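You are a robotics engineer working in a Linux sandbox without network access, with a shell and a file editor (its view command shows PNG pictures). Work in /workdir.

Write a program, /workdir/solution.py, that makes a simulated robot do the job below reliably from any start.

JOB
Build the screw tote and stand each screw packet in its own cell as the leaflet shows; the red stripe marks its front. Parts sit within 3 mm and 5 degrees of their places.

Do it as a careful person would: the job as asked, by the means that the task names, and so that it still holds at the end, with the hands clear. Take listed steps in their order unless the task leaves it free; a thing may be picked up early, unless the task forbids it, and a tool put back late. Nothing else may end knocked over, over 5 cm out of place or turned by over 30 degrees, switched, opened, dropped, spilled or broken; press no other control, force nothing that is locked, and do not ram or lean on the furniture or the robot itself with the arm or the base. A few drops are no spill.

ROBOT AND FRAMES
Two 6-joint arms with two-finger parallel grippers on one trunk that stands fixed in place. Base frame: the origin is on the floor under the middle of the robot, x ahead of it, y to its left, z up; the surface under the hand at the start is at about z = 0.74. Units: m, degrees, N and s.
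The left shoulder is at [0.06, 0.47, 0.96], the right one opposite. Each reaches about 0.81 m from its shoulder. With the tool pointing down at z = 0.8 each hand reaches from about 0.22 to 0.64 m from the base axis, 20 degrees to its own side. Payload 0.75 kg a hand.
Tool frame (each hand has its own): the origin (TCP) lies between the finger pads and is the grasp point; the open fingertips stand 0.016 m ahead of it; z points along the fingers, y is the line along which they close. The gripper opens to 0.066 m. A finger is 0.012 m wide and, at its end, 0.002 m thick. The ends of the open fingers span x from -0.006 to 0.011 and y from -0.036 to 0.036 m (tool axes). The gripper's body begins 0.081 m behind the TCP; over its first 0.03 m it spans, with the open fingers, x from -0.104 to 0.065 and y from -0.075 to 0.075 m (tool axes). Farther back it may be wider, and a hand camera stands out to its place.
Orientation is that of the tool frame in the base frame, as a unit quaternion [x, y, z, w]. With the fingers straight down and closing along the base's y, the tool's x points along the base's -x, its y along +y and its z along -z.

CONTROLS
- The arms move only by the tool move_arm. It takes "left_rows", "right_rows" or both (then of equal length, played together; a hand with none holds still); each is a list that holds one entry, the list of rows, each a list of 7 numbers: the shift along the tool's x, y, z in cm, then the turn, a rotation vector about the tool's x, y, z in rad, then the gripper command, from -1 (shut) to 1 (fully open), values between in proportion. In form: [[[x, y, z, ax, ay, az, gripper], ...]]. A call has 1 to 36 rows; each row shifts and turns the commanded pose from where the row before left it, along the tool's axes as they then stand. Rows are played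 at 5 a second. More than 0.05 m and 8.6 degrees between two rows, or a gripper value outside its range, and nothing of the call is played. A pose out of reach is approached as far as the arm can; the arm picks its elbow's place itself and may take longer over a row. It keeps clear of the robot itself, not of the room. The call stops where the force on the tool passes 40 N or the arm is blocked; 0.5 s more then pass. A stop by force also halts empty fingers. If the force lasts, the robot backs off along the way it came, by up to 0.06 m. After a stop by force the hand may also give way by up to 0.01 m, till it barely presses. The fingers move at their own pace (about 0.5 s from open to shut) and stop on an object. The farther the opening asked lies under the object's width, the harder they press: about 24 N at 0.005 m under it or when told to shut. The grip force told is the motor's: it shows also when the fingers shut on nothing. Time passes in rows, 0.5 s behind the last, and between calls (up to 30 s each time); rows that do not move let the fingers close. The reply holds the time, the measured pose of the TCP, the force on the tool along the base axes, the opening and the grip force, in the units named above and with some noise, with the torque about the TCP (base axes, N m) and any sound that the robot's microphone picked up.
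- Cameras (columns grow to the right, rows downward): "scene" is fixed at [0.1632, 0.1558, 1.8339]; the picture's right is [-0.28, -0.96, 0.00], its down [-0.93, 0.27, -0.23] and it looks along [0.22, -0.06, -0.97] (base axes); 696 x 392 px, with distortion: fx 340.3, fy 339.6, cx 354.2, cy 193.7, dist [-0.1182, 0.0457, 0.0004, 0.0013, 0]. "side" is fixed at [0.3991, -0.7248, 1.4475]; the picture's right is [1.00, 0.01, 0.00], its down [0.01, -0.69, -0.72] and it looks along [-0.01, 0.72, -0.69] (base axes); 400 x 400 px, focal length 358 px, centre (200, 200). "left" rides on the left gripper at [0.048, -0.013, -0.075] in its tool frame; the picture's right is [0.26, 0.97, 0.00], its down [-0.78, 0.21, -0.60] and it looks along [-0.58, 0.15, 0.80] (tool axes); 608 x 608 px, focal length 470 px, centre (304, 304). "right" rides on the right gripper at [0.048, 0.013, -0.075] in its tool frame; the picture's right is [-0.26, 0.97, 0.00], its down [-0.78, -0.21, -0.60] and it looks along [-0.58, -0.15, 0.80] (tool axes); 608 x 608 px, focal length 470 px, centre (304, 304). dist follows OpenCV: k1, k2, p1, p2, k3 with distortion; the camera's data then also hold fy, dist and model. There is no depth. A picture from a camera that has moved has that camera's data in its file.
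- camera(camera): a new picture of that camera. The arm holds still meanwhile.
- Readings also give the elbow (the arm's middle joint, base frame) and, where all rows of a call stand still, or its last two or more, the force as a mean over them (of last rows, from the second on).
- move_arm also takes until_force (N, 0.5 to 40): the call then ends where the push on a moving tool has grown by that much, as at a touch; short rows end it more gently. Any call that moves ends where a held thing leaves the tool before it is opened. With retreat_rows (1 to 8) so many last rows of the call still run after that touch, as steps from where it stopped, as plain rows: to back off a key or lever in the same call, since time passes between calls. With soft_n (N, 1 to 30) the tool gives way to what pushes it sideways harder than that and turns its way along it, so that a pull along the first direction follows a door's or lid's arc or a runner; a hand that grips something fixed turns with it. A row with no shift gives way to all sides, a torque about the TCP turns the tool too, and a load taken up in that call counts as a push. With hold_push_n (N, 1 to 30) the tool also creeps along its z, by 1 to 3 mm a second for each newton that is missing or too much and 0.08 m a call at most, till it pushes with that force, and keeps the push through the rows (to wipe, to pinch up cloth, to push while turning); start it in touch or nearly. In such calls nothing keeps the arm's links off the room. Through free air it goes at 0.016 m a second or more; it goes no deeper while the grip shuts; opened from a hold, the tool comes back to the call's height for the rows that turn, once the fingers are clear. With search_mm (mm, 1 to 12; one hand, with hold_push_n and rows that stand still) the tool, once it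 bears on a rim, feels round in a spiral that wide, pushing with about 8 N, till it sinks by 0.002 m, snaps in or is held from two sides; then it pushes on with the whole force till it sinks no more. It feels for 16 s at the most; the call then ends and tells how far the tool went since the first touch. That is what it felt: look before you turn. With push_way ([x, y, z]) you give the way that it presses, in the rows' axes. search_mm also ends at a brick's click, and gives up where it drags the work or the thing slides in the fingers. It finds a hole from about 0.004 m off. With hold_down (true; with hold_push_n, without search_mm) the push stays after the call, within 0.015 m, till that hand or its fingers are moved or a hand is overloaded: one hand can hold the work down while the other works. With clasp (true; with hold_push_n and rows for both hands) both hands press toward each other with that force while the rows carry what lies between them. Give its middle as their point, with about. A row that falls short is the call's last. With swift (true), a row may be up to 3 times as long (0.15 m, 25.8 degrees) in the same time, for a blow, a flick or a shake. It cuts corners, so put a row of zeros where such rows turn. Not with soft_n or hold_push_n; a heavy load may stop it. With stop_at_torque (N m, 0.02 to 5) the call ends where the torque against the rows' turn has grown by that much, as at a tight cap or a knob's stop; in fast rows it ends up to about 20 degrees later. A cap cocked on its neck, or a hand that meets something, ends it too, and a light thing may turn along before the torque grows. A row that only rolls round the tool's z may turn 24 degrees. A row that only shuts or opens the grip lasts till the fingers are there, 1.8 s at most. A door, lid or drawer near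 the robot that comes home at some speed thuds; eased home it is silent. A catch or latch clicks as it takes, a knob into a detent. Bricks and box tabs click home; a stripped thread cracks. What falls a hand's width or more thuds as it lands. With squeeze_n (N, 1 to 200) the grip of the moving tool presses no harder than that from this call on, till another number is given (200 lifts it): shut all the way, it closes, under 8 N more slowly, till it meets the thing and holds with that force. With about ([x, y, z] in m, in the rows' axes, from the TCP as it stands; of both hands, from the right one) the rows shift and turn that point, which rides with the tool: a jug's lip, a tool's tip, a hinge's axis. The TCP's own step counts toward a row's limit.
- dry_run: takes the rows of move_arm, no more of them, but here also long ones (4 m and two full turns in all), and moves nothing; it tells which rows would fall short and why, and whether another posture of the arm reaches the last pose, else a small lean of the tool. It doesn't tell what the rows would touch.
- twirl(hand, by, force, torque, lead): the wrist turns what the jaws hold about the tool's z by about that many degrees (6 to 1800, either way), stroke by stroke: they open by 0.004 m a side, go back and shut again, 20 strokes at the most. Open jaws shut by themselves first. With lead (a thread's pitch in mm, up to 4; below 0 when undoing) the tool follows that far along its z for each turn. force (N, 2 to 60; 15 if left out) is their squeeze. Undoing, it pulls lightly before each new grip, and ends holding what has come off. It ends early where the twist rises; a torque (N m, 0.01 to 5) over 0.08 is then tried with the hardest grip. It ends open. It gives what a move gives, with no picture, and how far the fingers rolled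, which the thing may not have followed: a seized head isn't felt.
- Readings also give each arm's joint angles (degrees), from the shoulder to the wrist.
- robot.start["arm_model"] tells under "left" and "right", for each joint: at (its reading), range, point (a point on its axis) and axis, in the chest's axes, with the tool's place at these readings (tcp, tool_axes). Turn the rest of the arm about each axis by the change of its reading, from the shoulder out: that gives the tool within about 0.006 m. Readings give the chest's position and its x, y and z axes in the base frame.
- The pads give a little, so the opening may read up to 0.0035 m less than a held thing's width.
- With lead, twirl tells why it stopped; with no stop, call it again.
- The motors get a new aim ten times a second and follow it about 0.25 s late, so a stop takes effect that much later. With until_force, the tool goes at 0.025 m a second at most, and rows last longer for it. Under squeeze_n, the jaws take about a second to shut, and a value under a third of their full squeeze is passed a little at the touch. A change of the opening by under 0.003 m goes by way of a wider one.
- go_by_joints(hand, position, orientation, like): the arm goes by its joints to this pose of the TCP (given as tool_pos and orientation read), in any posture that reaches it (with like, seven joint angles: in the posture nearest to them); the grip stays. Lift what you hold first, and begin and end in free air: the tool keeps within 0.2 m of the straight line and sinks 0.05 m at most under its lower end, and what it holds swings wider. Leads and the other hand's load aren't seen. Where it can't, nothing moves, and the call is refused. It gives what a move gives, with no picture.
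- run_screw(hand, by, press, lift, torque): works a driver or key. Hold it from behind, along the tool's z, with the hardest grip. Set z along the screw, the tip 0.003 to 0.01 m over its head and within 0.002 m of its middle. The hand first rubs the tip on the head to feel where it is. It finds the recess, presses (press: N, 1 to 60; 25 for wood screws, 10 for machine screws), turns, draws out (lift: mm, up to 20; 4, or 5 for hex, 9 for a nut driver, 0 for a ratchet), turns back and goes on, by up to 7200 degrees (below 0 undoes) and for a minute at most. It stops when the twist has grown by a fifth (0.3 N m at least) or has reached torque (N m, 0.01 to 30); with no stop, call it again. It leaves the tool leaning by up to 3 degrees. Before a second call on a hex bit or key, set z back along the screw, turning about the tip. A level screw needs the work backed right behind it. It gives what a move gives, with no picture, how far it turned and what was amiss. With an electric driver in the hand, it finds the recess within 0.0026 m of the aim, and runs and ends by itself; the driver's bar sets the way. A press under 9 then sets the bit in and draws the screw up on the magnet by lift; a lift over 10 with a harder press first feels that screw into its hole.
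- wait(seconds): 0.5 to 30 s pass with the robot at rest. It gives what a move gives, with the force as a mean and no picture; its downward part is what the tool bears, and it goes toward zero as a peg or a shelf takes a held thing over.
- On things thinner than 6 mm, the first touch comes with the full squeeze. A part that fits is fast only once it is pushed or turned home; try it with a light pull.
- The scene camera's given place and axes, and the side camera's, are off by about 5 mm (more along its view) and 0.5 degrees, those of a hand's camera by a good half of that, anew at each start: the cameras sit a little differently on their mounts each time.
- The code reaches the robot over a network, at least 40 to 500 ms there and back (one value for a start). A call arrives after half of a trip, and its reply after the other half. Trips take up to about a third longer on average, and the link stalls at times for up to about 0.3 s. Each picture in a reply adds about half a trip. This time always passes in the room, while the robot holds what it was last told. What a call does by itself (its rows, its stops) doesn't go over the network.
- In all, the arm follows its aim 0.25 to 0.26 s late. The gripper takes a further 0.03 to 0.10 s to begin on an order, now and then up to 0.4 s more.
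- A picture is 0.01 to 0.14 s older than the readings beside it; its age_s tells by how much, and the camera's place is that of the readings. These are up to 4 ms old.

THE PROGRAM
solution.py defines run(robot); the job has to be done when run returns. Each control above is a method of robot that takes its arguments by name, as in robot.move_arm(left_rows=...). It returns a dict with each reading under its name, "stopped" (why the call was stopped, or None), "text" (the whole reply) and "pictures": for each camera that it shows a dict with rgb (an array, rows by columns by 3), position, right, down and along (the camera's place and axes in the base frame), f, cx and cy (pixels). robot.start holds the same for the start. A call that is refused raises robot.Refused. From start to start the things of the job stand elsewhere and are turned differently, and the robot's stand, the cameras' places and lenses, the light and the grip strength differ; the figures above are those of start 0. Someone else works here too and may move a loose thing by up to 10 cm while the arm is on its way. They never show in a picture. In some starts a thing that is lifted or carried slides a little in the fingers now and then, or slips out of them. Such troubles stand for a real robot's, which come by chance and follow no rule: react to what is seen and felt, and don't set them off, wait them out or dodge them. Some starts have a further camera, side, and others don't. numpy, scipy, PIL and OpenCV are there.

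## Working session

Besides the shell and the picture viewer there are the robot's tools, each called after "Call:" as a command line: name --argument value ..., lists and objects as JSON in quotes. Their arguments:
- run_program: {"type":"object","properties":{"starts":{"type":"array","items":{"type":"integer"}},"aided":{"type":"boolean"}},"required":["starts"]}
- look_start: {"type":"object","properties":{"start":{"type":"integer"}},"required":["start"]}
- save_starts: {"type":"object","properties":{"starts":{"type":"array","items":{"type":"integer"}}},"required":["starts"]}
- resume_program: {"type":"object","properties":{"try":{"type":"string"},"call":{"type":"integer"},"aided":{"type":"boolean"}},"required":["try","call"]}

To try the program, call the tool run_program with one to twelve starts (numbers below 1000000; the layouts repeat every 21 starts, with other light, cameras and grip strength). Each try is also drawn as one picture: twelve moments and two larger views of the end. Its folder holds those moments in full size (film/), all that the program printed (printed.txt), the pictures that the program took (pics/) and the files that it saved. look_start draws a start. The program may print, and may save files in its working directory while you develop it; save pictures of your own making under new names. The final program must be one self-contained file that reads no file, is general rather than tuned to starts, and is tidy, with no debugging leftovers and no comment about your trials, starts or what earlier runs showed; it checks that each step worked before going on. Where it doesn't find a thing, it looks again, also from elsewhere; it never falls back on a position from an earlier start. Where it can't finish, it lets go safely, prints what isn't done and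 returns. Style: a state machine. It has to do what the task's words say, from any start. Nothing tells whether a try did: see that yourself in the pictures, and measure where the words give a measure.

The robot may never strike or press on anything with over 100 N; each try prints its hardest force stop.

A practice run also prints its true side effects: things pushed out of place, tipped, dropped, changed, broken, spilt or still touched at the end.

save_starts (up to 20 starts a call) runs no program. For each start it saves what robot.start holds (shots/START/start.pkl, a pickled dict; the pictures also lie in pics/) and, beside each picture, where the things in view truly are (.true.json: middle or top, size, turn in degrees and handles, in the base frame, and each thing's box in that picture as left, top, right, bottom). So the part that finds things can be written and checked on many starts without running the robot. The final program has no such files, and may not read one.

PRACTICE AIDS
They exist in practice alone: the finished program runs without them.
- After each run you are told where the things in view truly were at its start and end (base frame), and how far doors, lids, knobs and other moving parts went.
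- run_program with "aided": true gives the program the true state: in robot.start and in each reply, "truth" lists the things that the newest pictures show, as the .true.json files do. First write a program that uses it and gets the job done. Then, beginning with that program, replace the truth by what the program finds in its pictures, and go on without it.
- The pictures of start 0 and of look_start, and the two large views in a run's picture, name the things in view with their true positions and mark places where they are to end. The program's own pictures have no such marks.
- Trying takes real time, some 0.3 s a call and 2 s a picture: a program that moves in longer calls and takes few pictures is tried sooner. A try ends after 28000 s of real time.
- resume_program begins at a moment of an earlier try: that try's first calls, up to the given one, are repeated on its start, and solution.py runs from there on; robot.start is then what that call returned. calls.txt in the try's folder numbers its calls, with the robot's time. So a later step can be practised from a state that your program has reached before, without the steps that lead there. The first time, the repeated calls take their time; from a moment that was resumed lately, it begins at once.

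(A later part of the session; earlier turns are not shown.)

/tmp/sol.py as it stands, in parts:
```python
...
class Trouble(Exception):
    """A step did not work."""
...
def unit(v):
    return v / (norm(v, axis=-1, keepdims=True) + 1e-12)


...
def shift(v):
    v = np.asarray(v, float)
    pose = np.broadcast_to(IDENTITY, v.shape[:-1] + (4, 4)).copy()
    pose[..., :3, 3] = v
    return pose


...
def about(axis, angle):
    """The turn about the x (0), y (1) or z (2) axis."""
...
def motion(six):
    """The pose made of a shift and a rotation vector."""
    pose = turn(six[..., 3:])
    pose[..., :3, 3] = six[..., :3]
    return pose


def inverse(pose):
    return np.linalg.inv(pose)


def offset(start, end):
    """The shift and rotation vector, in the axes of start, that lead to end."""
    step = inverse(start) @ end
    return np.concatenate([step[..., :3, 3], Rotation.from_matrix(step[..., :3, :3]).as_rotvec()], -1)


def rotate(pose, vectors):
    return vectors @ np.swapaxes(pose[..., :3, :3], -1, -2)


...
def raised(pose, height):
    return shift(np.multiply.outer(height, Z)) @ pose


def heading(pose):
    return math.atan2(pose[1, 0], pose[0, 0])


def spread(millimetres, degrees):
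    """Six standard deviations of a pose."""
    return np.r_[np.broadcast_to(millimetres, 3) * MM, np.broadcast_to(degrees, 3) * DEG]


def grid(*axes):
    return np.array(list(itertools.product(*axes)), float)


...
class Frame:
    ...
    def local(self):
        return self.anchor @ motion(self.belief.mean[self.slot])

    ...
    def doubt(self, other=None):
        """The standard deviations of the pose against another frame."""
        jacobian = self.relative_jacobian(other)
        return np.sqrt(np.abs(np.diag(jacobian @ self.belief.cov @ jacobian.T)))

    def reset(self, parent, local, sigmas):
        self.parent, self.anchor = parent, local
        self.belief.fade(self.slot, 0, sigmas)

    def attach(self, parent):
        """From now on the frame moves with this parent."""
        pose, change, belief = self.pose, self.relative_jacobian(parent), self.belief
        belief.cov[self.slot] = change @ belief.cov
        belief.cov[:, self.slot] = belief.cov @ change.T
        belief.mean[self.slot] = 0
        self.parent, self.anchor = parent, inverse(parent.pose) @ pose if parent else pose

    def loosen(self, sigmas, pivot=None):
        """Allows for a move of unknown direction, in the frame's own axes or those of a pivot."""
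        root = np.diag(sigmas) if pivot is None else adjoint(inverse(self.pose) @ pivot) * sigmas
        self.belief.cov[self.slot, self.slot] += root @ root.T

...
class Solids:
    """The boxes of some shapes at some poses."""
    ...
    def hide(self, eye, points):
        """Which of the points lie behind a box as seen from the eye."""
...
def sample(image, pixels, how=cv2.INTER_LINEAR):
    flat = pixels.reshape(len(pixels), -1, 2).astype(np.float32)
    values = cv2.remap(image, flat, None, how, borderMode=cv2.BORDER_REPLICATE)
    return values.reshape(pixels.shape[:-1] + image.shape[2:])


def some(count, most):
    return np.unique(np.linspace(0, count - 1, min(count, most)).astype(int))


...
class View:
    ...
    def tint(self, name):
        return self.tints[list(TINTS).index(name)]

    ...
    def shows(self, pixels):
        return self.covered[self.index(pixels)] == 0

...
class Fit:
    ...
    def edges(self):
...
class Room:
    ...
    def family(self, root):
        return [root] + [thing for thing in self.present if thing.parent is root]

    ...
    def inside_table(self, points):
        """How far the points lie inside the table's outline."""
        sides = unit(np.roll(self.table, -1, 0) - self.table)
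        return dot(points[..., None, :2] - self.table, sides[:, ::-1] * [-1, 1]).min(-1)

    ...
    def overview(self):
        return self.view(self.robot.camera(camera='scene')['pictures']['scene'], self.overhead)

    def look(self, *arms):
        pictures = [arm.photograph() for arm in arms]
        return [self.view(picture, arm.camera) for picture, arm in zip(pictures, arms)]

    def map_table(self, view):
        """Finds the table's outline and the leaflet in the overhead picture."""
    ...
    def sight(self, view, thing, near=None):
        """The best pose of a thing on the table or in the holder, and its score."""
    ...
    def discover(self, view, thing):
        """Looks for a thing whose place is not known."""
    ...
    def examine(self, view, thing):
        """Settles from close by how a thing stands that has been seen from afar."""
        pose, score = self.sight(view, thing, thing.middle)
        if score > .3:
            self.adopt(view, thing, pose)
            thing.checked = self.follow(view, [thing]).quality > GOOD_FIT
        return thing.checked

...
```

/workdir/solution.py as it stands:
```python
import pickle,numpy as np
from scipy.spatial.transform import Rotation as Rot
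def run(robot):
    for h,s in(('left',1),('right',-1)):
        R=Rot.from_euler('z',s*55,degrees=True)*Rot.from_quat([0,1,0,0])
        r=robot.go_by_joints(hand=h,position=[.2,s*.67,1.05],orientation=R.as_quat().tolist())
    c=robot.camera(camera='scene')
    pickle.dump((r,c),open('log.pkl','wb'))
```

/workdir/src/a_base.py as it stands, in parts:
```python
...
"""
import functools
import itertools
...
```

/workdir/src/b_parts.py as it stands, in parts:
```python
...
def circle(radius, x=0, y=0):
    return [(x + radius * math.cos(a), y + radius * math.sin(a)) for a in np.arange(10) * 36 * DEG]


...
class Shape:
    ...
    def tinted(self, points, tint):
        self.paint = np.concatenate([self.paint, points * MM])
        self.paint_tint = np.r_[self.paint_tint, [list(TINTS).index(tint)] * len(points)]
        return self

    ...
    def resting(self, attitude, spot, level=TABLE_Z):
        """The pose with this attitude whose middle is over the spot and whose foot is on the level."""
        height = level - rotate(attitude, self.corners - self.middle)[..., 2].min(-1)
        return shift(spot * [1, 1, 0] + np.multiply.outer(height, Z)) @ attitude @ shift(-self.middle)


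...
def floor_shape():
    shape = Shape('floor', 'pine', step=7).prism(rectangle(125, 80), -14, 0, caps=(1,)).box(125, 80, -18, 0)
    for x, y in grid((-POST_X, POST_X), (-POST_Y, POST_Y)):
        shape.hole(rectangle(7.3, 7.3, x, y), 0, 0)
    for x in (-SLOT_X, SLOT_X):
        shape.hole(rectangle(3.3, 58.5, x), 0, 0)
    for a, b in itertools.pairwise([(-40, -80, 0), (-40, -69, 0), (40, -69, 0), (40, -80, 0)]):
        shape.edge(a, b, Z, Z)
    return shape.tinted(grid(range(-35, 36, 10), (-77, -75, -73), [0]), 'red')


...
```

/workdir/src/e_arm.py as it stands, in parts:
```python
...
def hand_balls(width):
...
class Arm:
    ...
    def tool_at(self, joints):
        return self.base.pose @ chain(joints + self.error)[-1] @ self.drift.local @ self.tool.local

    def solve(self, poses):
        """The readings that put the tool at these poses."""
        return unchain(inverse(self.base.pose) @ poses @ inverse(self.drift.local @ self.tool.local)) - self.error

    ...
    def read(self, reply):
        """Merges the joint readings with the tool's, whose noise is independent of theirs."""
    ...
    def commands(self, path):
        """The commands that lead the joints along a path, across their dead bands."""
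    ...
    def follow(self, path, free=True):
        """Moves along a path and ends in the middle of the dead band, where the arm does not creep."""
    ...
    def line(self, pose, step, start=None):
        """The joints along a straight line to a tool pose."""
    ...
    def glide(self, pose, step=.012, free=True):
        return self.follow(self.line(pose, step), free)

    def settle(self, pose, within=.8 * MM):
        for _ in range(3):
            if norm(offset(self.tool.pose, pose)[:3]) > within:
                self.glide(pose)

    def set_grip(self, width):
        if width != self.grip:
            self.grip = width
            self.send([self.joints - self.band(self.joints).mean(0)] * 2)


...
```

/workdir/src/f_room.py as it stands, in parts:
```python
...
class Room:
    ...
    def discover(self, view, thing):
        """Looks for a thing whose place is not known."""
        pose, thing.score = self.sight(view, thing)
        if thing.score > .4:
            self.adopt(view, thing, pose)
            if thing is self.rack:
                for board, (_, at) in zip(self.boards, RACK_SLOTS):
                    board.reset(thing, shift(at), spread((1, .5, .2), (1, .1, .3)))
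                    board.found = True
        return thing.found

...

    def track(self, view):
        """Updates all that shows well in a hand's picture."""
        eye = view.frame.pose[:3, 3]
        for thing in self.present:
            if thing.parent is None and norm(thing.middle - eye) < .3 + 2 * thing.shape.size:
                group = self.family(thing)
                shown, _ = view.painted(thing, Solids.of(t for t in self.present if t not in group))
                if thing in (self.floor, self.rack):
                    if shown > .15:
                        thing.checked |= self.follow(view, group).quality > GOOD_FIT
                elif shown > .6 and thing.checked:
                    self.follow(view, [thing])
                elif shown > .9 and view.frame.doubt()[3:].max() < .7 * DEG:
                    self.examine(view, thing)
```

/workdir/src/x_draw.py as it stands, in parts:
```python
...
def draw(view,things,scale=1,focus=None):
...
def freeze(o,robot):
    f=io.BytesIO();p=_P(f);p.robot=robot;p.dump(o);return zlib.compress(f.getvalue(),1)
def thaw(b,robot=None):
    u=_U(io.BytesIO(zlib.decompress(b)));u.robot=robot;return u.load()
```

View /workdir/v/m.png

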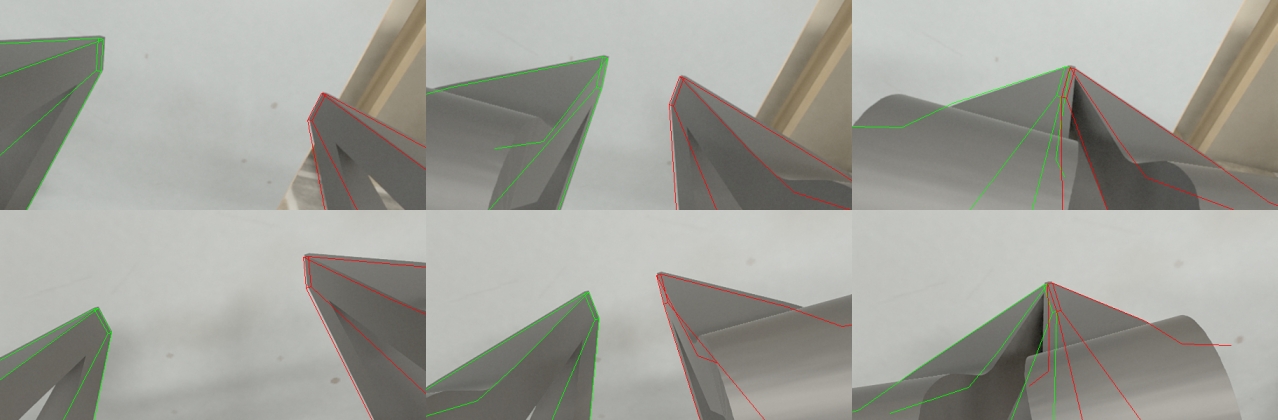

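View /workdir/v/m2.png

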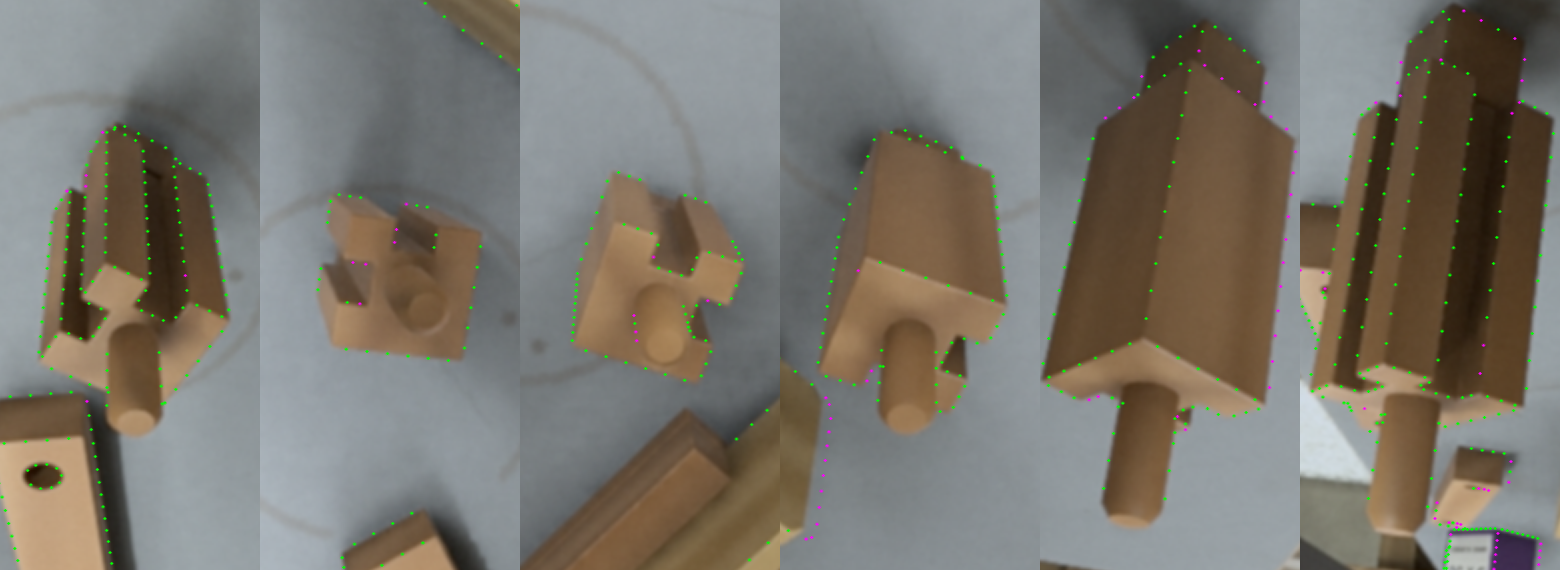

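```bash
cd /workdir && cat > ed.py <<'E'
def sub(f,*pairs):
    p=[g for g in __import__('glob').glob(f'/workdir/src/{f}_*.py')][0];s=open(p).read()
    for a,b in zip(pairs[::2],pairs[1::2]):
        if isinstance(a,tuple):
            assert s.count(a[0])==1,(s.count(a[0]),a[0]);i=s.index(a[0]);j=s.index(a[1],i+1) if a[1] else len(s);s=s[:i]+b+s[j:]
        else:
            assert s.count(a)==1,(s.count(a),a);s=s.replace(a,b)
    open(p,'w').write(s)
E
python3 - <<'E'
from ed import sub
sub('e',('FINGER = ','# Balls that hold the rest'),'''FINGER = np.array([[16, 0, 1.5, -2.1, 7.9], [-30, 5, 22, -20, 17], [-41, 6.2, 25, -24, 22], [-50, 7, 26, -28, 30],
                   [-61, 7.5, 26, -30, 30], [-72, 7.5, 26, -21, 20]])
''','[2.7, 0, 16]','[2.9, 0, 16]')
sub('b','13, 45, 64, 9, 8, 40','13.7, 44.3, 63.3, 9, 8, 40','gap, root = 3.3, 6','gap, root = 3.5, 6','circle(4.5, x)','circle(4.8, x)')
sub('d','(5, 3.5, 2.5, 2)','(3.5, 2.5, 2, 2)',"grid([11], (-3.3, 3.3)","grid([11], (-3.5, 3.5)","(-3.3, 3.3), [POST_TOP]","(-3.5, 3.5), [POST_TOP]")
E
cat > src/g_plan.py <<'E'
# ---------------------------------------------------------------------------------------------
# Planning: grasps, places to set things down, paths and views
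# ---------------------------------------------------------------------------------------------

PINCH = FINGERTIP - 3 * MM * Z
STAND_OFF = .05
DOWN = about(1, math.pi)
TOOL_ATTITUDES = np.array([about(2, way) @ about(1, -lean) @ about(2, roll - way) @ DOWN
                           for lean in np.arange(0, 76, 15) * DEG for roll in np.arange(0, 360, 22.5) * DEG
                           for way in np.arange(0, 360 if lean else 1, 30) * DEG])
Grasps = collections.namedtuple('Grasps', 'poses widths costs')
Carry = collections.namedtuple('Carry', 'arm grasp width target final')


@functools.cache
def grasps(shape):
    """All tool poses, in the shape's axes, that pinch it."""
    poses, widths, costs = [], [], []
    own = Solids([(shape, IDENTITY)])
    for (point, closing, width, cost), side in itertools.product(shape.pinches, (-1, 1)):
        square = shift(point)
        ahead = X if closing[2] else -Z
        square[:3, :3] = np.array([np.cross(side * closing, ahead), side * closing, ahead]).T
        tools = square @ about(1, np.arange(0, 360, 15) * DEG) @ shift(-PINCH)
        balls = hand_balls(round(width + 2 * MM, 4))
        room = own.distance(carry(tools, balls[:, :3]).reshape(-1, 3)).reshape(len(tools), -1) - balls[:, 3]
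        for tool in tools[(room.min(1) > 0) | (shape is FLOOR)]:
            poses.append(tool)
            widths.append(width)
            costs.append(cost)
    return Grasps(np.array(poses), np.array(widths), np.array(costs))


def opening(shape, width):
    """How wide the fingers come up to a thing."""
    return min(width + (4.5 if shape is FLOOR else 11) * MM, OPEN)


def release(shape, width):
    """How wide the fingers leave a thing that sits in the tote."""
    return width + (2 if shape.kind == 'packet' else 7) * MM


class Planner:
    def __init__(self, room):
        self.room = room

    @staticmethod
    def gap(arm, joints, width, solids):
        """How near the arm comes to the solids or the table, for each set of joint angles."""
        middles, radii = arm.balls(joints, width)
        distance = solids.distance(middles.reshape(-1, 3)).reshape(middles.shape[:-1])
        return (np.minimum(distance, middles[..., 2] - TABLE_Z) - radii).min(-1)

    @staticmethod
    def apart(arm, joints, other_joints=None):
        """How near the arm comes to the other one."""
        other = arm.other
        mine, my_radii = arm.balls(joints, arm.grip)
        theirs, their_radii = other.balls(other.joints if other_joints is None else other_joints, other.width)
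        squares = dot(mine, mine)[..., None] + dot(theirs, theirs) - 2 * mine @ theirs.T
        return (np.sqrt(np.abs(squares)) - my_radii[:, None] - their_radii).min((-1, -2))

    def clearance(self, arm, path, solids):
        gaps = np.minimum(self.gap(arm, path, max(arm.grip, arm.width), solids), self.apart(arm, path) - .025)
        if arm.held:
            shape = arm.held.shape
            points = carry(arm.tool_at(path) @ arm.held.local, np.vstack([shape.corners, shape.edges[::3, 0]]))
            distance = solids.distance(points.reshape(-1, 3)).reshape(points.shape[:-1])
            gaps = np.minimum(gaps, np.minimum(distance, points[..., 2] - TABLE_Z).min(-1))
        return gaps

    @staticmethod
    def paced(arm, corners):
        """Joint angles, one set a row, that lead through the corners and ease in and out."""
        fine = np.concatenate([np.linspace(a, b, 12) for a, b in itertools.pairwise(corners)])
        poses = arm.tool_at(fine)
        steps = offset(poses[:-1], poses[1:])
        rows = np.r_[0, np.cumsum(np.maximum(norm(steps[:, :3], axis=1) / .04, norm(steps[:, 3:], axis=1) / .13) + 1e-9)]
        count = int(rows[-1]) + 3
        pace = np.minimum(np.minimum(np.arange(count), np.arange(count)[::-1]) + 1, 3)
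        return np.array([np.interp(np.cumsum(pace) / pace.sum() * rows[-1], rows, column) for column in fine.T]).T

    def route(self, arm, goal):
        """A free path to these joint angles, or None."""
        solids = self.room.solids([arm.held])
        ends = np.array([arm.joints, goal])
        tools, end_gaps = arm.tool_at(ends), self.clearance(arm, ends, solids)
        margin = .018 + min(2 * arm.tool.doubt()[:3].max(), .02)

        def via(pose):
            return np.clip(arm.solve(pose), LOWEST, HIGHEST)

        def detours():
            for a, b in sorted(itertools.product((0, .03, .06, .1, .15, .2), repeat=2), key=sum):
                yield [via(raised(tool, lift)) for tool, lift in zip(tools, (a, b)) if lift]
            for _ in range(80):
                first, last = (via(shift(RANDOM.uniform((-.07, -.07, .02), (.05, .07, .2))) @ tool) for tool in tools)
                yield [first, np.clip((first + last) / 2 + RANDOM.normal(0, .3, 6), LOWEST, HIGHEST), last]

        for detour in detours():
            path = self.paced(arm, [ends[0], *detour, goal])
            dense = np.concatenate([path, (path[1:] + path[:-1]) / 2])
            away = norm(arm.tool_at(dense)[:, None, :3, 3] - tools[:, :3, 3], axis=2)
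            if (self.clearance(arm, dense, solids) > np.minimum((end_gaps + .15 * away).min(1) - 3 * MM, margin)).all():
                return path
        return None

    def viewpoint(self, arm, points, distance, dislike=None, solids=None):
        """Joint angles from which the arm's camera sees the points; dislike rates the direction of sight."""
        target = points.mean(0)
        ray = unit(rotate(arm.camera.local, np.array([0, -.2, 1])))
        poses, costs = [], []
        for stretch in (1, 1.2, 1.45, 1.8, 2.3):
            pose = shift(target) @ TOOL_ATTITUDES @ shift(-arm.camera.local[:3, 3] - ray * distance * stretch)
            poses.append(pose)
            costs.append(2 * (stretch - 1) + .5 * (1 + pose[:, 2, 2]) + (dislike(rotate(pose, ray), pose) if dislike else 0))
        poses, costs = np.concatenate(poses), np.concatenate(costs)
        joints = arm.solve(poses)
        costs = np.where(arm.leeway(joints) > 2 * DEG, costs + .15 * np.abs(joints - arm.joints).max(1), np.inf)
        obstacles, margin = self.room.solids(), .02 + min(3 * arm.tool.doubt()[:3].max(), .04)
        middles, radii = arm.other.balls(arm.other.joints, arm.other.width)
        best, least = None, np.inf
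        for i in np.argsort(costs)[:400]:
            if costs[i] >= least:
                break
            if self.apart(arm, joints[i]) > .05 and self.gap(arm, joints[i], OPEN, obstacles) > margin:
                eye = (poses[i] @ arm.camera.local)[:3, 3]
                rays = points - eye
                nearest = eye + np.clip((middles - eye) @ rays.T / dot(rays, rays), 0, 1)[..., None] * rays
                hidden = (norm(nearest - middles[:, None], axis=2) < radii[:, None]).any(0)
                cost = costs[i] + 4 * np.mean(hidden | (solids or obstacles).hide(eye, points))
                if cost < least:
                    best, least = joints[i], cost
        if best is None:
            raise Trouble(f'the {arm.side} hand finds no place to look from')
        return best, least

    def ease(self, shape, poses):
        """For each pose, the cost of each arm's grasps as far as the joints go: [pose, arm and grasp]."""
        hold = grasps(shape)
        lean = np.arccos(np.clip(-poses[:, 2, :3] @ hold.poses[:, :3, 2].T, -1, 1))
        out = np.full((len(poses), 2, len(hold.poses)), np.inf)
        for side, arm in enumerate(self.room.arms):
            wrists = carry(poses, hold.poses[:, :3, 3] - HAND * hold.poses[:, :3, 2])
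            which = np.nonzero((lean < 77 * DEG) & (norm(wrists - arm.shoulder, axis=2) < .615))
            joints = arm.solve(poses[which[0]] @ hold.poses[which[1]])
            leeway = arm.leeway(joints)
            cost = hold.costs[which[1]] + (lean[which] / (38 * DEG)) ** 2 + np.maximum(1 - leeway / (12 * DEG), 0) ** 2
            out[which[0], side, which[1]] = np.where(leeway > DEG, cost, np.inf)
        return out.reshape(len(poses), -1)

    def crowding(self, shape, pose, costs, solids, spread_to, rise=.025):
        """Adds to one pose's grasp costs what stands in the hand's way."""
        hold, costs = grasps(shape), costs.reshape(2, -1).copy()
        for (side, arm), width in itertools.product(enumerate(self.room.arms), np.unique(hold.widths)):
            for step, lift, fingers, least in ((0, 0, spread_to(shape, width), .001), (0, rise, width, .001),
                                               (.02, 0, spread_to(shape, width), .001), (STAND_OFF, 0, width + .015, .004)):
                which = np.flatnonzero(np.isfinite(costs[side]) & (hold.widths == width))
                if len(which):
                    joints = arm.solve(raised(pose, lift) @ hold.poses[which] @ shift(-step * Z))
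                    gap = np.where(arm.leeway(joints) > -DEG, self.gap(arm, joints, fingers, solids), -1)
                    costs[side, which] += np.where(gap > least, np.maximum(1 - gap / .008, 0) ** 2, np.inf)
        return costs.ravel()

    def places(self, thing, attitudes, reserved, prefer, count):
        """Free poses on the table, on so many spots, and what speaks against each."""
        cell, shape = .01, thing.shape
        xs, ys = (np.arange(*span, cell) for span in WORK_AREA.T)
        cells = grid(xs, ys, [TABLE_Z + .015])
        free = np.minimum(self.room.solids([thing]).distance(cells), self.room.inside_table(cells) + .01)
        free = np.minimum(free, Solids(reserved).distance(cells) - .02).reshape(len(xs), len(ys)).astype(np.float32)
        spots = cells[free.ravel() > .035][::3]
        if not len(spots):
            raise Trouble('there is no free spot on the table')
        turns = (about(2, np.arange(0, 360, 30) * DEG)[:, None] @ np.array(attitudes)).reshape(-1, 4, 4)
        outline = rotate(turns, shape.edges[some(len(shape.edges), 40), 0] - shape.middle)
        outline = np.concatenate([outline, rotate(turns, shape.corners - shape.middle)], 1)
        gaps = sample(free, (((spots[:, None, None] + outline)[..., :2] - WORK_AREA[0]) / cell)[..., ::-1]).min(2)
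        costs = np.where(gaps > .025, prefer(spots)[:, None] + 2 * np.maximum(1 - gaps / .055, 0), np.inf)
        chosen = []
        for i in np.argsort(costs.min(1)):
            if len(chosen) < count and norm(spots[chosen] - spots[i], axis=1).min(initial=1) > .055:
                chosen.append(i)
        spot, way = np.nonzero(np.isfinite(costs[chosen]))
        return shape.resting(turns[way], spots[chosen][spot]), costs[chosen][spot, way]

    def carry(self, thing, goals, goal_costs=0, rise=None, reserved=()):
        """The first move of the cheapest way to bring a thing to one of the goals, which are seats
        in the tote if they are entered from a rise. It may lead to a place for a new grasp."""
        shape, solids = thing.shape, self.room.solids([thing])
        poses = np.concatenate([[thing.pose], goals])
        costs, tolls = self.ease(shape, poses), np.r_[np.inf, np.broadcast_to(goal_costs, len(goals))]
        checked, staged = set(), False
        while True:
            ends = slice(1, 1 + len(goals))
            steps = (1 if rise is None else 1.5) * costs[ends] + tolls[ends, None]
            layers = [(steps.min(0), steps.argmin(0) + 1, None)]
            for _ in range(2 * staged):
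                onward = costs + layers[-1][0]
                steps = costs + (tolls + onward.min(1))[:, None]
                steps[:ends.stop] = np.inf
                layers.append((steps.min(0), steps.argmin(0), onward.argmin(1)))
            totals = np.array([costs[0] + layer[0] for layer in layers])
            depth, first = np.unravel_index(totals.argmin(), totals.shape)
            if totals.min() > 5 and not staged:
                attitudes = [level(goals[0]), level(thing.pose)]
                attitudes = attitudes[:1 + (attitudes[0][2, :3] @ attitudes[1][2, :3] < .9)]
                middle = (thing.middle + 2 * goals[:, :3, 3].mean(0)) / 3
                more, toll = self.places(thing, attitudes, reserved, lambda spots: 2 * norm(spots - middle, axis=1), 30)
                poses, tolls, staged = np.concatenate([poses, more]), np.r_[tolls, toll + 3.5], True
                costs = np.concatenate([costs, self.ease(shape, more)])
                continue
            if not np.isfinite(totals.min()):
                raise Trouble(f'no way is found to move the {thing.name}')
            stops, grasp = [0], first
            for _, where, next_grasp in layers[depth::-1]:
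                stops.append(where[grasp])
                grasp = None if next_grasp is None else next_grasp[stops[-1]]
            if checked.issuperset(stops):
                hold = grasps(shape)
                side, index = divmod(first, len(hold.poses))
                self.note = (round(totals.min(), 1), depth)
                return Carry(self.room.arms[side], hold.poses[index], hold.widths[index], poses[stops[1]], depth == 0)
            for i in set(stops) - checked:
                seat = rise is not None and ends.start <= i < ends.stop
                costs[i] = self.crowding(shape, poses[i], costs[i], solids, *((release, rise) if seat else (opening,)))
                checked.add(i)


def level(pose):
    """The turn that keeps the same face of a thing up, laid square to the room."""
    up = np.round(pose[2, :3] / np.abs(pose[2, :3]).max() * .5001)
    out = IDENTITY.copy()
    out[:3, :3] = [np.roll(up, 1), np.cross(up, np.roll(up, 1)), up]
    return out
E
cat > src/h_skills.py <<'E'
# ---------------------------------------------------------------------------------------------
# Skills
# ---------------------------------------------------------------------------------------------

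NUDGED = [(spread((2, 2, .1), (.1, .1, 1)),), (spread((10, 10, .1), (.1, .1, 6)),)]


class Hands:
    def __init__(self, room):
        self.room, self.planner = room, Planner(room)

    def travel(self, arm, joints):
        path = self.planner.route(arm, joints) if self.planner.apart(arm, joints) > .045 else None
        if path is None and not arm.other.held and self.park(arm.other):
            path = self.planner.route(arm, joints)
        if path is None:
            raise Trouble(f'the {arm.side} arm finds no free path')
        arm.follow(path, free=False)

    def park(self, arm, wide=False):
        """Takes the arm out of the way; says whether it had to move."""
        place, way = ([.2, .67, 1.05], 55) if wide else ([.27, .55, 1.0], 0)
        joints = arm.solve(shift(np.multiply(place, [1, arm.outward, 1])) @ about(2, way * DEG * arm.outward) @ DOWN)
        if arm.joints[0] * arm.outward > joints[0] * arm.outward - 3 * DEG and arm.tool.pose[2, 3] > .98:
            return False
        path = self.planner.route(arm, joints)
        if path is not None:
            arm.follow(path, free=False)
        return path is not None

    def look_at(self, arms, points, distance, dislike=None, solids=None):
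        """Takes a picture of the points with the better placed of the arms."""
        options = []
        for arm in arms:
            with contextlib.suppress(Trouble):
                options.append((*self.planner.viewpoint(arm, points, distance, dislike, solids), arm))
        if not options:
            raise Trouble('no hand finds a place to look from')
        joints, _, arm = min(options, key=lambda option: option[1])
        self.travel(arm, joints)
        arm.set_grip(OPEN)
        view, = self.room.look(arm)
        return view

    def calibrate(self, arm):
        """Looks at the tote's floor in differing postures, which shows the arm's errors."""
        floor, seen, good = self.room.floor, [], 0

        def dislike(sight, poses):
            return sum(2.5 * np.exp(2 * (sight @ old_sight - 1)) + 2.5 * np.exp(poses[:, :3, 0] @ old_x - 1)
                       for old_sight, old_x in seen) + 4 * np.maximum(sight[:, 2] + (.6 if seen else .9), 0)

        for _ in range(7):
            view = self.look_at([arm], carry(floor.pose, FLOOR.edges[::8, 0]), .27, dislike)
            seen.append((unit(floor.middle - view.frame.pose[:3, 3]), arm.tool.pose[:3, 0]))
            if self.room.follow(view, [floor]).quality > GOOD_FIT:
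                self.room.track(view, [floor])
                good += 1
            if good == 4:
                return
        raise Trouble(f'the {arm.side} camera does not find the floor of the tote')

    def inspect(self, thing):
        """Looks at a thing from close by until it is known how it stands."""
        room, seen = self.room, []

        def dislike(sight, _):
            return sum(2 * np.exp(3 * (sight @ old - 1)) for old in seen) + 12 * (sight[:, 2] + .75) ** 2

        for _ in range(4):
            if thing.checked and thing.facing_known:
                return
            view = self.look_at(room.arms, carry(thing.pose, thing.shape.paint), .13 + thing.shape.size, dislike,
                                room.solids([thing]))
            seen.append(unit(thing.middle - view.frame.pose[:3, 3]))
            room.track(view, [thing])
            room.confirm(view, thing)
        if not thing.checked:
            thing.found = False
            raise Trouble(f'the {thing.name} is not where it was seen')

    def pick(self, thing, move):
        room, arm = self.room, move.arm
        planned = thing.pose
        ready = planned @ move.grasp @ shift(-STAND_OFF * Z)
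        self.travel(arm, arm.solve(ready))
        arm.set_grip(next((width for width in (OPEN, .05, .035) if width > move.width and
                           self.planner.gap(arm, arm.joints, width, room.solids()) > .004), opening(thing.shape, move.width)))
        view, = room.look(arm)
        room.track(view, [thing])
        if not room.confirm(view, thing) or np.any(np.abs(offset(planned, thing.pose)) > spread(6, 8)):
            raise Trouble(f'the {thing.name} has moved')
        goal = thing.pose @ move.grasp
        arm.set_grip(opening(thing.shape, move.width))
        arm.glide(goal @ shift(-.025 * Z))
        arm.glide(goal, .007)
        arm.settle(goal)
        if norm(offset(arm.tool.pose, goal)[:3]) > 4 * MM:
            raise Trouble(f'the fingers do not get around the {thing.name}')
        arm.set_grip(0)
        if not -4 * MM < arm.width - move.width < 2 * MM:
            raise Trouble(f'the fingers have not got the {thing.name}')
        arm.held, pinch = thing, arm.tool.pose @ shift(PINCH)
        thing.attach(arm.tool)
        thing.loosen(spread((.4, 1.5, .4), (2, .7, 2)), pinch)
        thing.pin(arm.tool, arm.tool.pose @ inverse(move.grasp), spread((50, .4, 50), (1.2, 50, 1)), pinch)

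    def watch_load(self, arm, view):
        """Finds how the held thing lies in the fingers, where it may have slid."""
        pinch = arm.tool.pose @ shift(PINCH)
        slacks = [(spread((2, .2, 2), (1, 4, .5)), pinch), (spread((5, .4, 5), (3, 12, 2)), pinch)]
        return self.room.follow(view, [arm.held], slacks)

    def let_go(self, arm, width, parent=None):
        thing, arm.held = arm.held, None
        thing.attach(parent)
        arm.set_grip(width)
        self.back_off(arm)

    @staticmethod
    def back_off(arm):
        start = arm.tool.pose
        near = start @ shift(-.015 * Z)
        arm.follow([*arm.line(near, .005), *arm.line(start @ shift(-STAND_OFF * Z), .015, near)])

    def put(self, move):
        """Sets the held thing down on the table."""
        arm, thing = move.arm, move.arm.held
        self.travel(arm, arm.solve(raised(move.target, .025) @ inverse(thing.local)))
        view, = self.room.look(arm)
        self.room.track(view)
        self.watch_load(arm, view)
        goal = move.target @ inverse(thing.local)
        arm.glide(raised(goal, .005), .007)
        arm.glide(raised(goal, -.001), .002, free=False)
        self.let_go(arm, opening(thing.shape, move.width))
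        self.room.rest(thing)

    def drag_floor(self, stops):
        """Slides the floor along the table, with a fingertip in each of its slots."""
        floor, planner = self.room.floor, self.planner
        poses, solids = np.array([floor.pose, *stops]), self.room.solids([floor])
        costs = sum(planner.crowding(FLOOR, pose, cost, solids, opening, 0)
                    for pose, cost in zip(poses, planner.ease(FLOOR, poses)))
        if not np.isfinite(costs.min()):
            raise Trouble('no hand can draw the floor of the tote near')
        hold = grasps(FLOOR)
        side, index = divmod(costs.argmin(), len(hold.poses))
        arm = self.room.arms[side]
        self.pick(floor, Carry(arm, hold.poses[index], hold.widths[index], stops[-1], True))
        for stop in stops:
            arm.glide(stop @ inverse(floor.local), .008, free=False)
        self.let_go(arm, opening(FLOOR, hold.widths[index]))
        self.room.rest(floor)

    def insert(self, move, seat):
        raise NotImplementedError
E
cat > src/i_job.py <<'E'
# ---------------------------------------------------------------------------------------------
# The job
# ---------------------------------------------------------------------------------------------

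class Seat:
    """A place on the tote's floor, the step that fills it and the height from which it guides its part."""

    def __init__(self, step, shape, place, degrees, entry):
        self.step, self.shape, self.entry = step, shape, entry * MM
        self.local = shift(np.array(place) * MM) @ about(2, degrees * DEG)
        self.thing = None


def frame_seats():
    seats = [Seat(2, POST, (x * POST_X, y * POST_Y, 0), 90 * i, TENON)
             for i, (x, y) in enumerate(((-1, -1), (1, -1), (1, 1), (-1, 1)))]
    for side in (-1, 1):
        seats += [Seat(3, DIVIDER, (side * SLOT_X, 0, -SLOT_DEPTH), 90, SLOT_DEPTH),
                  Seat(4, SHORT_WALL, (side * POST_X, 0, 0), 90, POST_TOP),
                  Seat(4, LONG_WALL, (0, side * POST_Y, 0), 0, POST_TOP),
                  Seat(6, RAIL, (side * POST_X, 0, POST_TOP), 90, PEG_TOP - POST_TOP)]
    return seats + [Seat(5, HANDLE, (0, 0, 0), 0, 44)]


def read_plan(view):
    """The cell (column, row) of each colour in the leaflet's view from above, or None.
    Row -1 is next to the red stripe."""
    def patches(colour):
        mask = cv2.morphologyEx(view.tint(colour).astype(np.uint8), cv2.MORPH_OPEN, np.ones((4, 4), np.uint8))
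        _, _, stats, middles = cv2.connectedComponentsWithStats(mask)
        return sorted((p for p in zip(stats[1:, 4], middles[1:]) if 60 < p[0] < 6000), key=lambda p: -p[0])[:6]

    cells, known, options = grid((-1, 0, 1), (-1, 1), [1]), ('red', 'green', 'blue', 'purple'), []
    for four in itertools.product(*map(patches, known)):
        areas, middles = np.array([p[0] for p in four]), np.array([p[1] for p in four])
        if areas.max() > 2 * areas.min() or np.ptp(middles, axis=0).max() > 5 * math.sqrt(areas.mean()):
            continue
        for order in map(list, itertools.permutations(range(6), 4)):
            lattice = np.linalg.lstsq(cells[order], middles, None)[0]
            error = np.abs(cells[order] @ lattice - middles).max() / math.sqrt(areas.mean())
            stripe = view.tint('red')[view.index(grid((-.5, 0, .5), np.linspace(-3, -2.3, 8), [1]) @ lattice)]
            if error < .12 and .6 < -np.linalg.det(lattice[:2]) / areas.mean() < 1.5 and stripe.reshape(3, 8).any(1).all():
                rest = sorted(set(range(6)) - set(order), key=lambda i: view.hue[view.index(cells[i] @ lattice)])
                orange, yellow = (view.hue[view.index(cells[i] @ lattice)] for i in rest)
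                if view.shows(cells @ lattice).all() and 10 < orange < 35 < yellow < 70:
                    options.append((error, dict(zip(known + ('orange', 'yellow'), cells[order + rest, :2].tolist()))))
    return min(options, key=lambda option: option[0])[1] if options else None


class Job:
    """The state machine. Each state is a method that returns the next one."""

    def __init__(self, robot):
        self.room = Room(robot)
        self.hands = Hands(self.room)
        self.planner = self.hands.planner
        self.seats = frame_seats()
        self.holder_home = self.site = None
        self.thing = self.move = self.goals = None
        self.state = self.survey

    def run(self):
        while self.state:
            self.state = self.state()

    def survey(self):
        room = self.room
        for arm in room.arms:
            self.hands.park(arm, wide=True)
        view = room.overview()
        room.map_table(view)
        for thing in (room.floor, room.rack, room.holder, *room.small):
            if room.discover(view, thing) and thing in (room.floor, room.rack):
                room.follow(view, room.family(thing))
        return self.calibrate

    def calibrate(self):
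        for arm in self.room.arms:
            self.hands.park(arm.other)
            self.hands.calibrate(arm)
        return self.read_leaflet

    def read_leaflet(self):
        shape, pose = self.room.leaflet
        points = carry(pose, grid(shape.boxes[0, 1, 0] * np.array([.25, .45, .65]), [-.004], (.04, .08)))
        seen = []

        def dislike(sight, _):
            return 4 * (1 - sight @ rotate(pose, unit(Y - .6 * Z))) + sum(2 * np.exp(8 * (sight @ old - 1)) for old in seen)

        for _ in range(5):
            view = self.hands.look_at(self.room.arms, points, .27, dislike)
            seen.append(unit(points.mean(0) - view.frame.pose[:3, 3]))
            self.room.track(view)
            plan = read_plan(view)
            if plan:
                self.seats += [Seat(7, PACKETS[colour], (column * CELL_X, row * CELL_Y, 0), 0, 66)
                               for colour, (column, row) in plan.items()]
                return self.make_room
        raise Trouble('the plan on the leaflet cannot be read')

    def floor_way(self):
        """The stops on the floor's way to a site between the arms, and the poses that it sweeps."""
        room, start = self.room, self.room.floor.pose
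        rack = Solids.of(room.family(room.rack))
        square = about(2, math.copysign(math.pi / 2, heading(start)))
        for y in np.arange(.01, -.15, -.01):
            sites = shift(grid(np.arange(.32, .5, .005), [y], [start[2, 3]])) @ square
            site = sites[np.argmax(room.inside_table(carry(sites, FLOOR.corners)).min(1) > 0)]
            for stops in ([site], [shift((start - site)[0, 3] * .8 * X) @ site, site]):
                swept = np.concatenate([a @ motion(np.linspace(0, 1, 9)[1:, None] * offset(a, b))
                                        for a, b in itertools.pairwise([start, *stops])])
                gaps = [rack.distance(carry(pose, FLOOR.edges[:, 0])).min() for pose in (start, *swept)]
                if gaps[-1] > .03 and min(gaps) > min(gaps[0] - .003, .02):
                    return stops, swept
        raise Trouble('there is no site for the tote between the arms')

    def make_room(self):
        """Sets aside what stands between the floor and the site, where both hands reach every seat."""
        room = self.room
        if self.holder_home is None:
            self.holder_home = room.holder.pose
        stops, swept = self.floor_way()
        reserved = [(FLOOR, pose) for pose in swept]
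        way, site = Solids(reserved[2:]), Solids(reserved[-1:])
        for thing in room.small[::-1] + [room.holder]:
            points = carry(thing.pose, thing.shape.edges[:, 0]) * [1, 1, 0] + TABLE_Z * Z
            in_holder = thing.shape is POST and Solids.of([room.holder]).distance(points).min() <= 0
            if thing.found and (in_holder or way.distance(points).min() < .015 or site.distance(points).min() < .03):
                self.hands.inspect(thing)
                goals, costs = self.planner.places(thing, [level(thing.pose)], reserved, lambda spots: (
                    norm(spots - thing.middle, axis=1) + 10 * (.12 - site.distance(spots, .12)) +
                    10 * np.maximum(np.min([norm(spots - arm.shoulder, axis=1) for arm in room.arms], 0) - .58, 0)), 30)
                self.thing, self.move, self.goals = thing, self.planner.carry(thing, goals, costs, reserved=reserved), None
                return self.pick
        self.hands.drag_floor(stops)
        self.site = stops[-1]
        return self.choose

    def choose(self):
        """Picks the next part in the leaflet's order and plans its move."""
        room = self.room
        open_seats = [seat for seat in self.seats if not seat.thing]
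        if not open_seats:
            return None
        due = [seat for seat in open_seats if seat.step == min(seat.step for seat in open_seats)]
        loose = [thing for thing in room.present if not thing.seat and any(seat.shape is thing.shape for seat in due)]
        thing = self.thing if self.thing in loose else min(loose, key=lambda t: norm(t.middle - room.floor.middle))
        self.hands.inspect(room.floor)
        self.hands.inspect(thing)
        self.goals = [seat for seat in due if seat.shape is thing.shape]
        goals = np.concatenate([room.floor.pose @ seat.local @ thing.shape.symmetries for seat in self.goals])
        self.thing, self.move = thing, self.planner.carry(thing, goals, rise=self.goals[0].entry + .015)
        return self.pick

    def pick(self):
        arm = self.move.arm
        self.hands.pick(self.thing, self.move)
        arm.glide(raised(arm.tool.pose, .025), .006)
        return self.insert if self.goals and self.move.final else self.set_down

    def set_down(self):
        self.hands.put(self.move)
        return self.make_room if self.site is None else self.choose

    def insert(self):
        target = carry(inverse(self.room.floor.pose) @ self.move.target, self.thing.shape.middle)
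        seat = min(self.goals, key=lambda seat: norm(seat.local[:2, 3] - target[:2]))
        self.hands.insert(self.move, seat)
        seat.thing, self.thing.seat = self.thing, seat
        return self.choose


def run(robot):
    Job(robot).run()
E
python3 - <<'E'
from ed import sub
sub('a','import functools','import collections\nimport contextlib\nimport functools')
sub('b',"    return shape.tinted(grid(range(-35","    for y in (0, 20, 38):\n        shape.pinch({(0, -y, -1.5), (0, y, -1.5)}, X, 2 * SLOT_X - 6.6, y / 200)\n    return shape.tinted(grid(range(-35")
sub('f','''    def track(self, view):''','''    def confirm(self, view, thing):
        """Whether a hand's picture shows the thing about where it is believed to be."""
        if thing.checked or thing.shape.size > .06:
            thing.loosen(spread(.3, .3))
            slacks = [(spread((size, size, .1), (.1, .1, size / thing.shape.size / 15)), shift(thing.middle)) for size in (2, 8)]
            thing.checked = self.follow(view, self.family(thing), slacks).quality > GOOD_FIT
        return thing.checked or thing.parent is None and self.examine(view, thing)

    def rest(self, thing):
        """Believes that a thing has come to rest on the table."""
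        pose, flat = thing.pose, level(thing.pose)
        pose = thing.shape.resting(about(2, heading(pose @ inverse(flat))) @ flat, thing.middle)
        thing.reset(None, pose, spread(.1, .1))
        thing.loosen(spread((2, 2, 0), (0, 0, 2)), shift(thing.middle))

    def track(self, view, without=()):''','if thing.parent is None and norm','if thing.parent is None and thing not in without and norm',
'''                    board.found = True''','''                    board.found = board.checked = True''')
E
cat > src/y_log.py <<'E'
import time as _t,traceback as _tb,os as _os
np.set_printoptions(linewidth=200,suppress=True,precision=2)
class DEV: n=1;t=0;job=None;f=None;pic=0;moves=[];stop=None;truth=None;robot=None;views=[];t0=_t.time();resume=None;exp=None
def log(*a):
    if DEV.f is None: DEV.f=open('log.txt','w')
    print(f'[{DEV.n} {DEV.t:.0f}]',*a,file=DEV.f,flush=True)
def six(v): return np.r_[v[:3]/MM,v[3:]/DEG].round(2)
def flush():
    for name,v,room,pic in DEV.views:
        cv2.imwrite(f'o{name}.jpg',draw(v,room.present),[1,88])
    DEV.views.clear()
class Proxy:
    def __init__(s,r): s.r=r;s.start=r.start;s.Refused=r.Refused
    def __getattr__(s,k):
        def f(**kw):
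            if k!='camera': flush()
            r=getattr(s.r,k)(**kw);DEV.n+=1;DEV.t=r.get('time_s',DEV.t)
            if k=='camera': DEV.truth=r.get('truth');r['pictures'][kw['camera']]['n']=DEV.n
            else:
                DEV.last=r;odd={a:b for a,b in r.items() if not a.startswith(('left_','right_','chest','text','time_s','pictures','truth')) and b and 'joints allow' not in a}
                if odd: log('REPLY',odd)
            return r
        return f
def wrap(cls,name):
    def deco(fn):
        old=getattr(cls,name);new=lambda s,*a,**k:fn(old,s,*a,**k);new.__name__=name;setattr(cls,name,new)
    return deco
@wrap(Room,'view')
def _(old,s,pic,frame):
    v=old(s,pic,frame);v.n=pic.get('n',0);DEV.views.append((f'{v.n:04d}',v,s,pic))
    s2=s.belief.cov;s.belief.cov=s2.astype(np.float32) if 0 else s2
    open(f'v{v.n:04d}.snap','wb').write(freeze((s,frame,{k:x for k,x in pic.items() if k!='rgb'}),DEV.robot));return v
@wrap(Room,'follow')
def _(old,s,v,th,*a):
    b=inverse(v.frame.pose)@th[0].pose;f=old(s,v,th,*a)
    log(f'    fit@{v.n} {th[0].name} n{f.count} q{f.quality:.2f} z{f.state@f.state:.0f}',six(offset(b,inverse(v.frame.pose)@th[0].pose)).round(1));return f
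@wrap(Room,'sight')
def _(old,s,v,th,*a):
    r=old(s,v,th,*a);log(f'    sight@{v.n} {th.name} {r[1]:.2f}',r[0][:3,3]/MM);return r
@wrap(Arm,'follow')
def _(old,s,path,*a,**k):
    q=s.joints;c,way=s.commands(path);r=old(s,path,*a,**k);DEV.moves.append((s.side,DEV.n,q,path[-1],c[-1],way,s.joints,s.held and s.held.name,len(path),path[-1]-(path[-2] if len(path)>1 else q)))
    log(f'      move {s.side} rows{len(path)} to',(s.tool.pose[:3,3]/MM).round(1),'err',((s.tool.pose-s.tool_at(path[-1]))[:3,3]/MM).round(1),'dq',(s.joints-path[-1])/DEG,'w',s.width);return r
@wrap(Planner,'carry')
def _(old,s,th,*a,**k):
    t=_t.process_time();m=old(s,th,*a,**k);ln=lambda p:round(math.degrees(math.acos(np.clip(-(p@m.grasp)[2,2],-1,1))))
    log(f'  PLAN {th.name} {m.arm.side} from',(th.middle/MM).round(),'to',(m.target[:3,3]/MM).round(),'lean',ln(th.pose),ln(m.target),'at',(carry(m.grasp,PINCH)/MM).round(),'w',m.width,'final',m.final,s.note,f'{_t.process_time()-t:.1f}s');return m
def _state(name):
    @wrap(Job,name)
    def _(old,s):
        log('STATE',name,s.thing and s.thing.name,f'real {_t.time()-DEV.t0:.0f} cpu {_t.process_time():.0f}');open(f's{DEV.n:04d}_{name}.snap','wb').write(freeze(s,DEV.robot))
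        if DEV.stop and DEV.stop(s,name): raise KeyboardInterrupt
        try: return old(s)
        except Trouble as e: log('TROUBLE',e);raise
for _n in [k for k,v in vars(Job).items() if callable(v) and v.__code__.co_argcount==1 and k not in('run','floor_way') and k[0]!='_']: _state(_n)
def run(robot):
    DEV.robot=robot=Proxy(robot)
    try:
        if DEV.resume:
            import base64;job=thaw(base64.b64decode(DEV.resume),robot)
        else: job=Job(robot)
        DEV.job=job
        DEV.exp(job) if DEV.exp else job.run()
    except KeyboardInterrupt: pass
    except Exception: log(_tb.format_exc());print(_tb.format_exc()[-600:])
    flush();pickle.dump(DEV.moves,open('moves.pkl','wb'));log('END',f'real {_t.time()-DEV.t0:.0f}')
E
cat > build.py <<'E'
"""build.py final | build.py [-r snapfile] [-x extra.py] [-s 'stop expr of (j,n)']"""
import sys,glob,base64
a=sys.argv[1:];s='\n\n'.join(open(f).read() for f in sorted(glob.glob('src/[a-w]_*.py')))
if a!=['final']:
    s+='\n\n'+open('src/x_draw.py').read()+open('src/y_log.py').read();o=dict(zip(a[::2],a[1::2]))
    if '-x' in o: s+=open(o['-x']).read()
    if '-s' in o: s+=f"DEV.stop=lambda j,n:{o['-s']}\n"
    if '-r' in o: s+=f"DEV.resume={base64.b64encode(open(o['-r'],'rb').read())!r}\n"
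compile(s,'solution.py','exec');open('solution.py','w').write(s)
E
python3 build.py -s "n=='choose'"
```

```text
(no output)
```

Call:
run_program --starts '[0]' --aided true

```text
start 0: the program ran to its end; ended at 3 s after 1 calls; force stops 0; side effects: none; picture: runs/009_start0/film.png
truly, at the start (base frame, m): tote floor middle [0.514, 0.067, 0.749], turned -91.0 degrees; grooved corner post middle [0.297, 0.346, 0.778], turned -127.0 degrees; grooved corner post middle [0.374, -0.128, 0.778], turned -45.0 degrees; grooved corner post middle [0.506, -0.138, 0.778], turned -160.0 degrees; grooved corner post middle [0.446, -0.192, 0.778], turned -165.0 degrees; long side board middle [0.378, 0.306, 0.77], turned -62.0 degrees; short end board middle [0.449, 0.343, 0.77], turned -62.0 degrees; notched divider middle [0.519, 0.381, 0.774], turned -62.0 degrees; cap rail middle [0.264, 0.212, 0.748], turned -92.0 degrees; long side board middle [0.413, 0.324, 0.77], turned -62.0 degrees; short end board middle [0.484, 0.362, 0.77], turned -62.0 degrees; notched divider middle [0.555, 0.399, 0.774], turned -62.0 degrees; cap rail middle [0.28, -0.015, 0.748], turned -99.0 degrees; handle board middle [0.59, 0.418, 0.806], turned -62.0 degrees; red screw packet middle [0.603, -0.125, 0.773], turned -74.0 degrees; yellow screw packet middle [0.409, -0.382, 0.773], turned 177.0 degrees
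truly, at the end (base frame, m): tote floor middle [0.514, 0.067, 0.749], turned -91.0 degrees; grooved corner post middle [0.297, 0.346, 0.778], turned -127.0 degrees; grooved corner post middle [0.374, -0.128, 0.778], turned -45.0 degrees; grooved corner post middle [0.506, -0.138, 0.778], turned -160.0 degrees; grooved corner post middle [0.446, -0.192, 0.778], turned -165.0 degrees; long side board middle [0.378, 0.306, 0.77], turned -62.0 degrees; short end board middle [0.449, 0.343, 0.77], turned -62.0 degrees; notched divider middle [0.519, 0.381, 0.774], turned -62.0 degrees; cap rail middle [0.264, 0.212, 0.748], turned -92.0 degrees; long side board middle [0.413, 0.324, 0.77], turned -62.0 degrees; short end board middle [0.484, 0.362, 0.77], turned -62.0 degrees; notched divider middle [0.555, 0.399, 0.774], turned -62.0 degrees; cap rail middle [0.28, -0.015, 0.748], turned -99.0 degrees; handle board middle [0.59, 0.418, 0.806], turned -62.0 degrees; red screw packet middle [0.603, -0.125, 0.773], turned -74.0 degrees; yellow screw packet middle [0.409, -0.382, 0.773], turned 177.0 degrees
);new.__name__=name;setattr(cls,name,new)
                                              ~~^^^^^^^^^^^^^^
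  File "solution.py", line 1922, in _
    try: return old(s)
                ~~~^^^
  File "solution.py", line 1737, in survey
    room.map_table(view)
    ~~~~~~~~~~~~~~^^^^^^
  File "solution.py", line 1120, in map_table
    paper = patch((warm > -.02) & (warm < .22) & (light > .62), central & (self.inside_table(points) > .03))
  File "solution.py", line 1113, in patch
    raise Trouble('the table or the leaflet is not in view')
<run_path>.Trouble: the table or the leaflet is not in view
```

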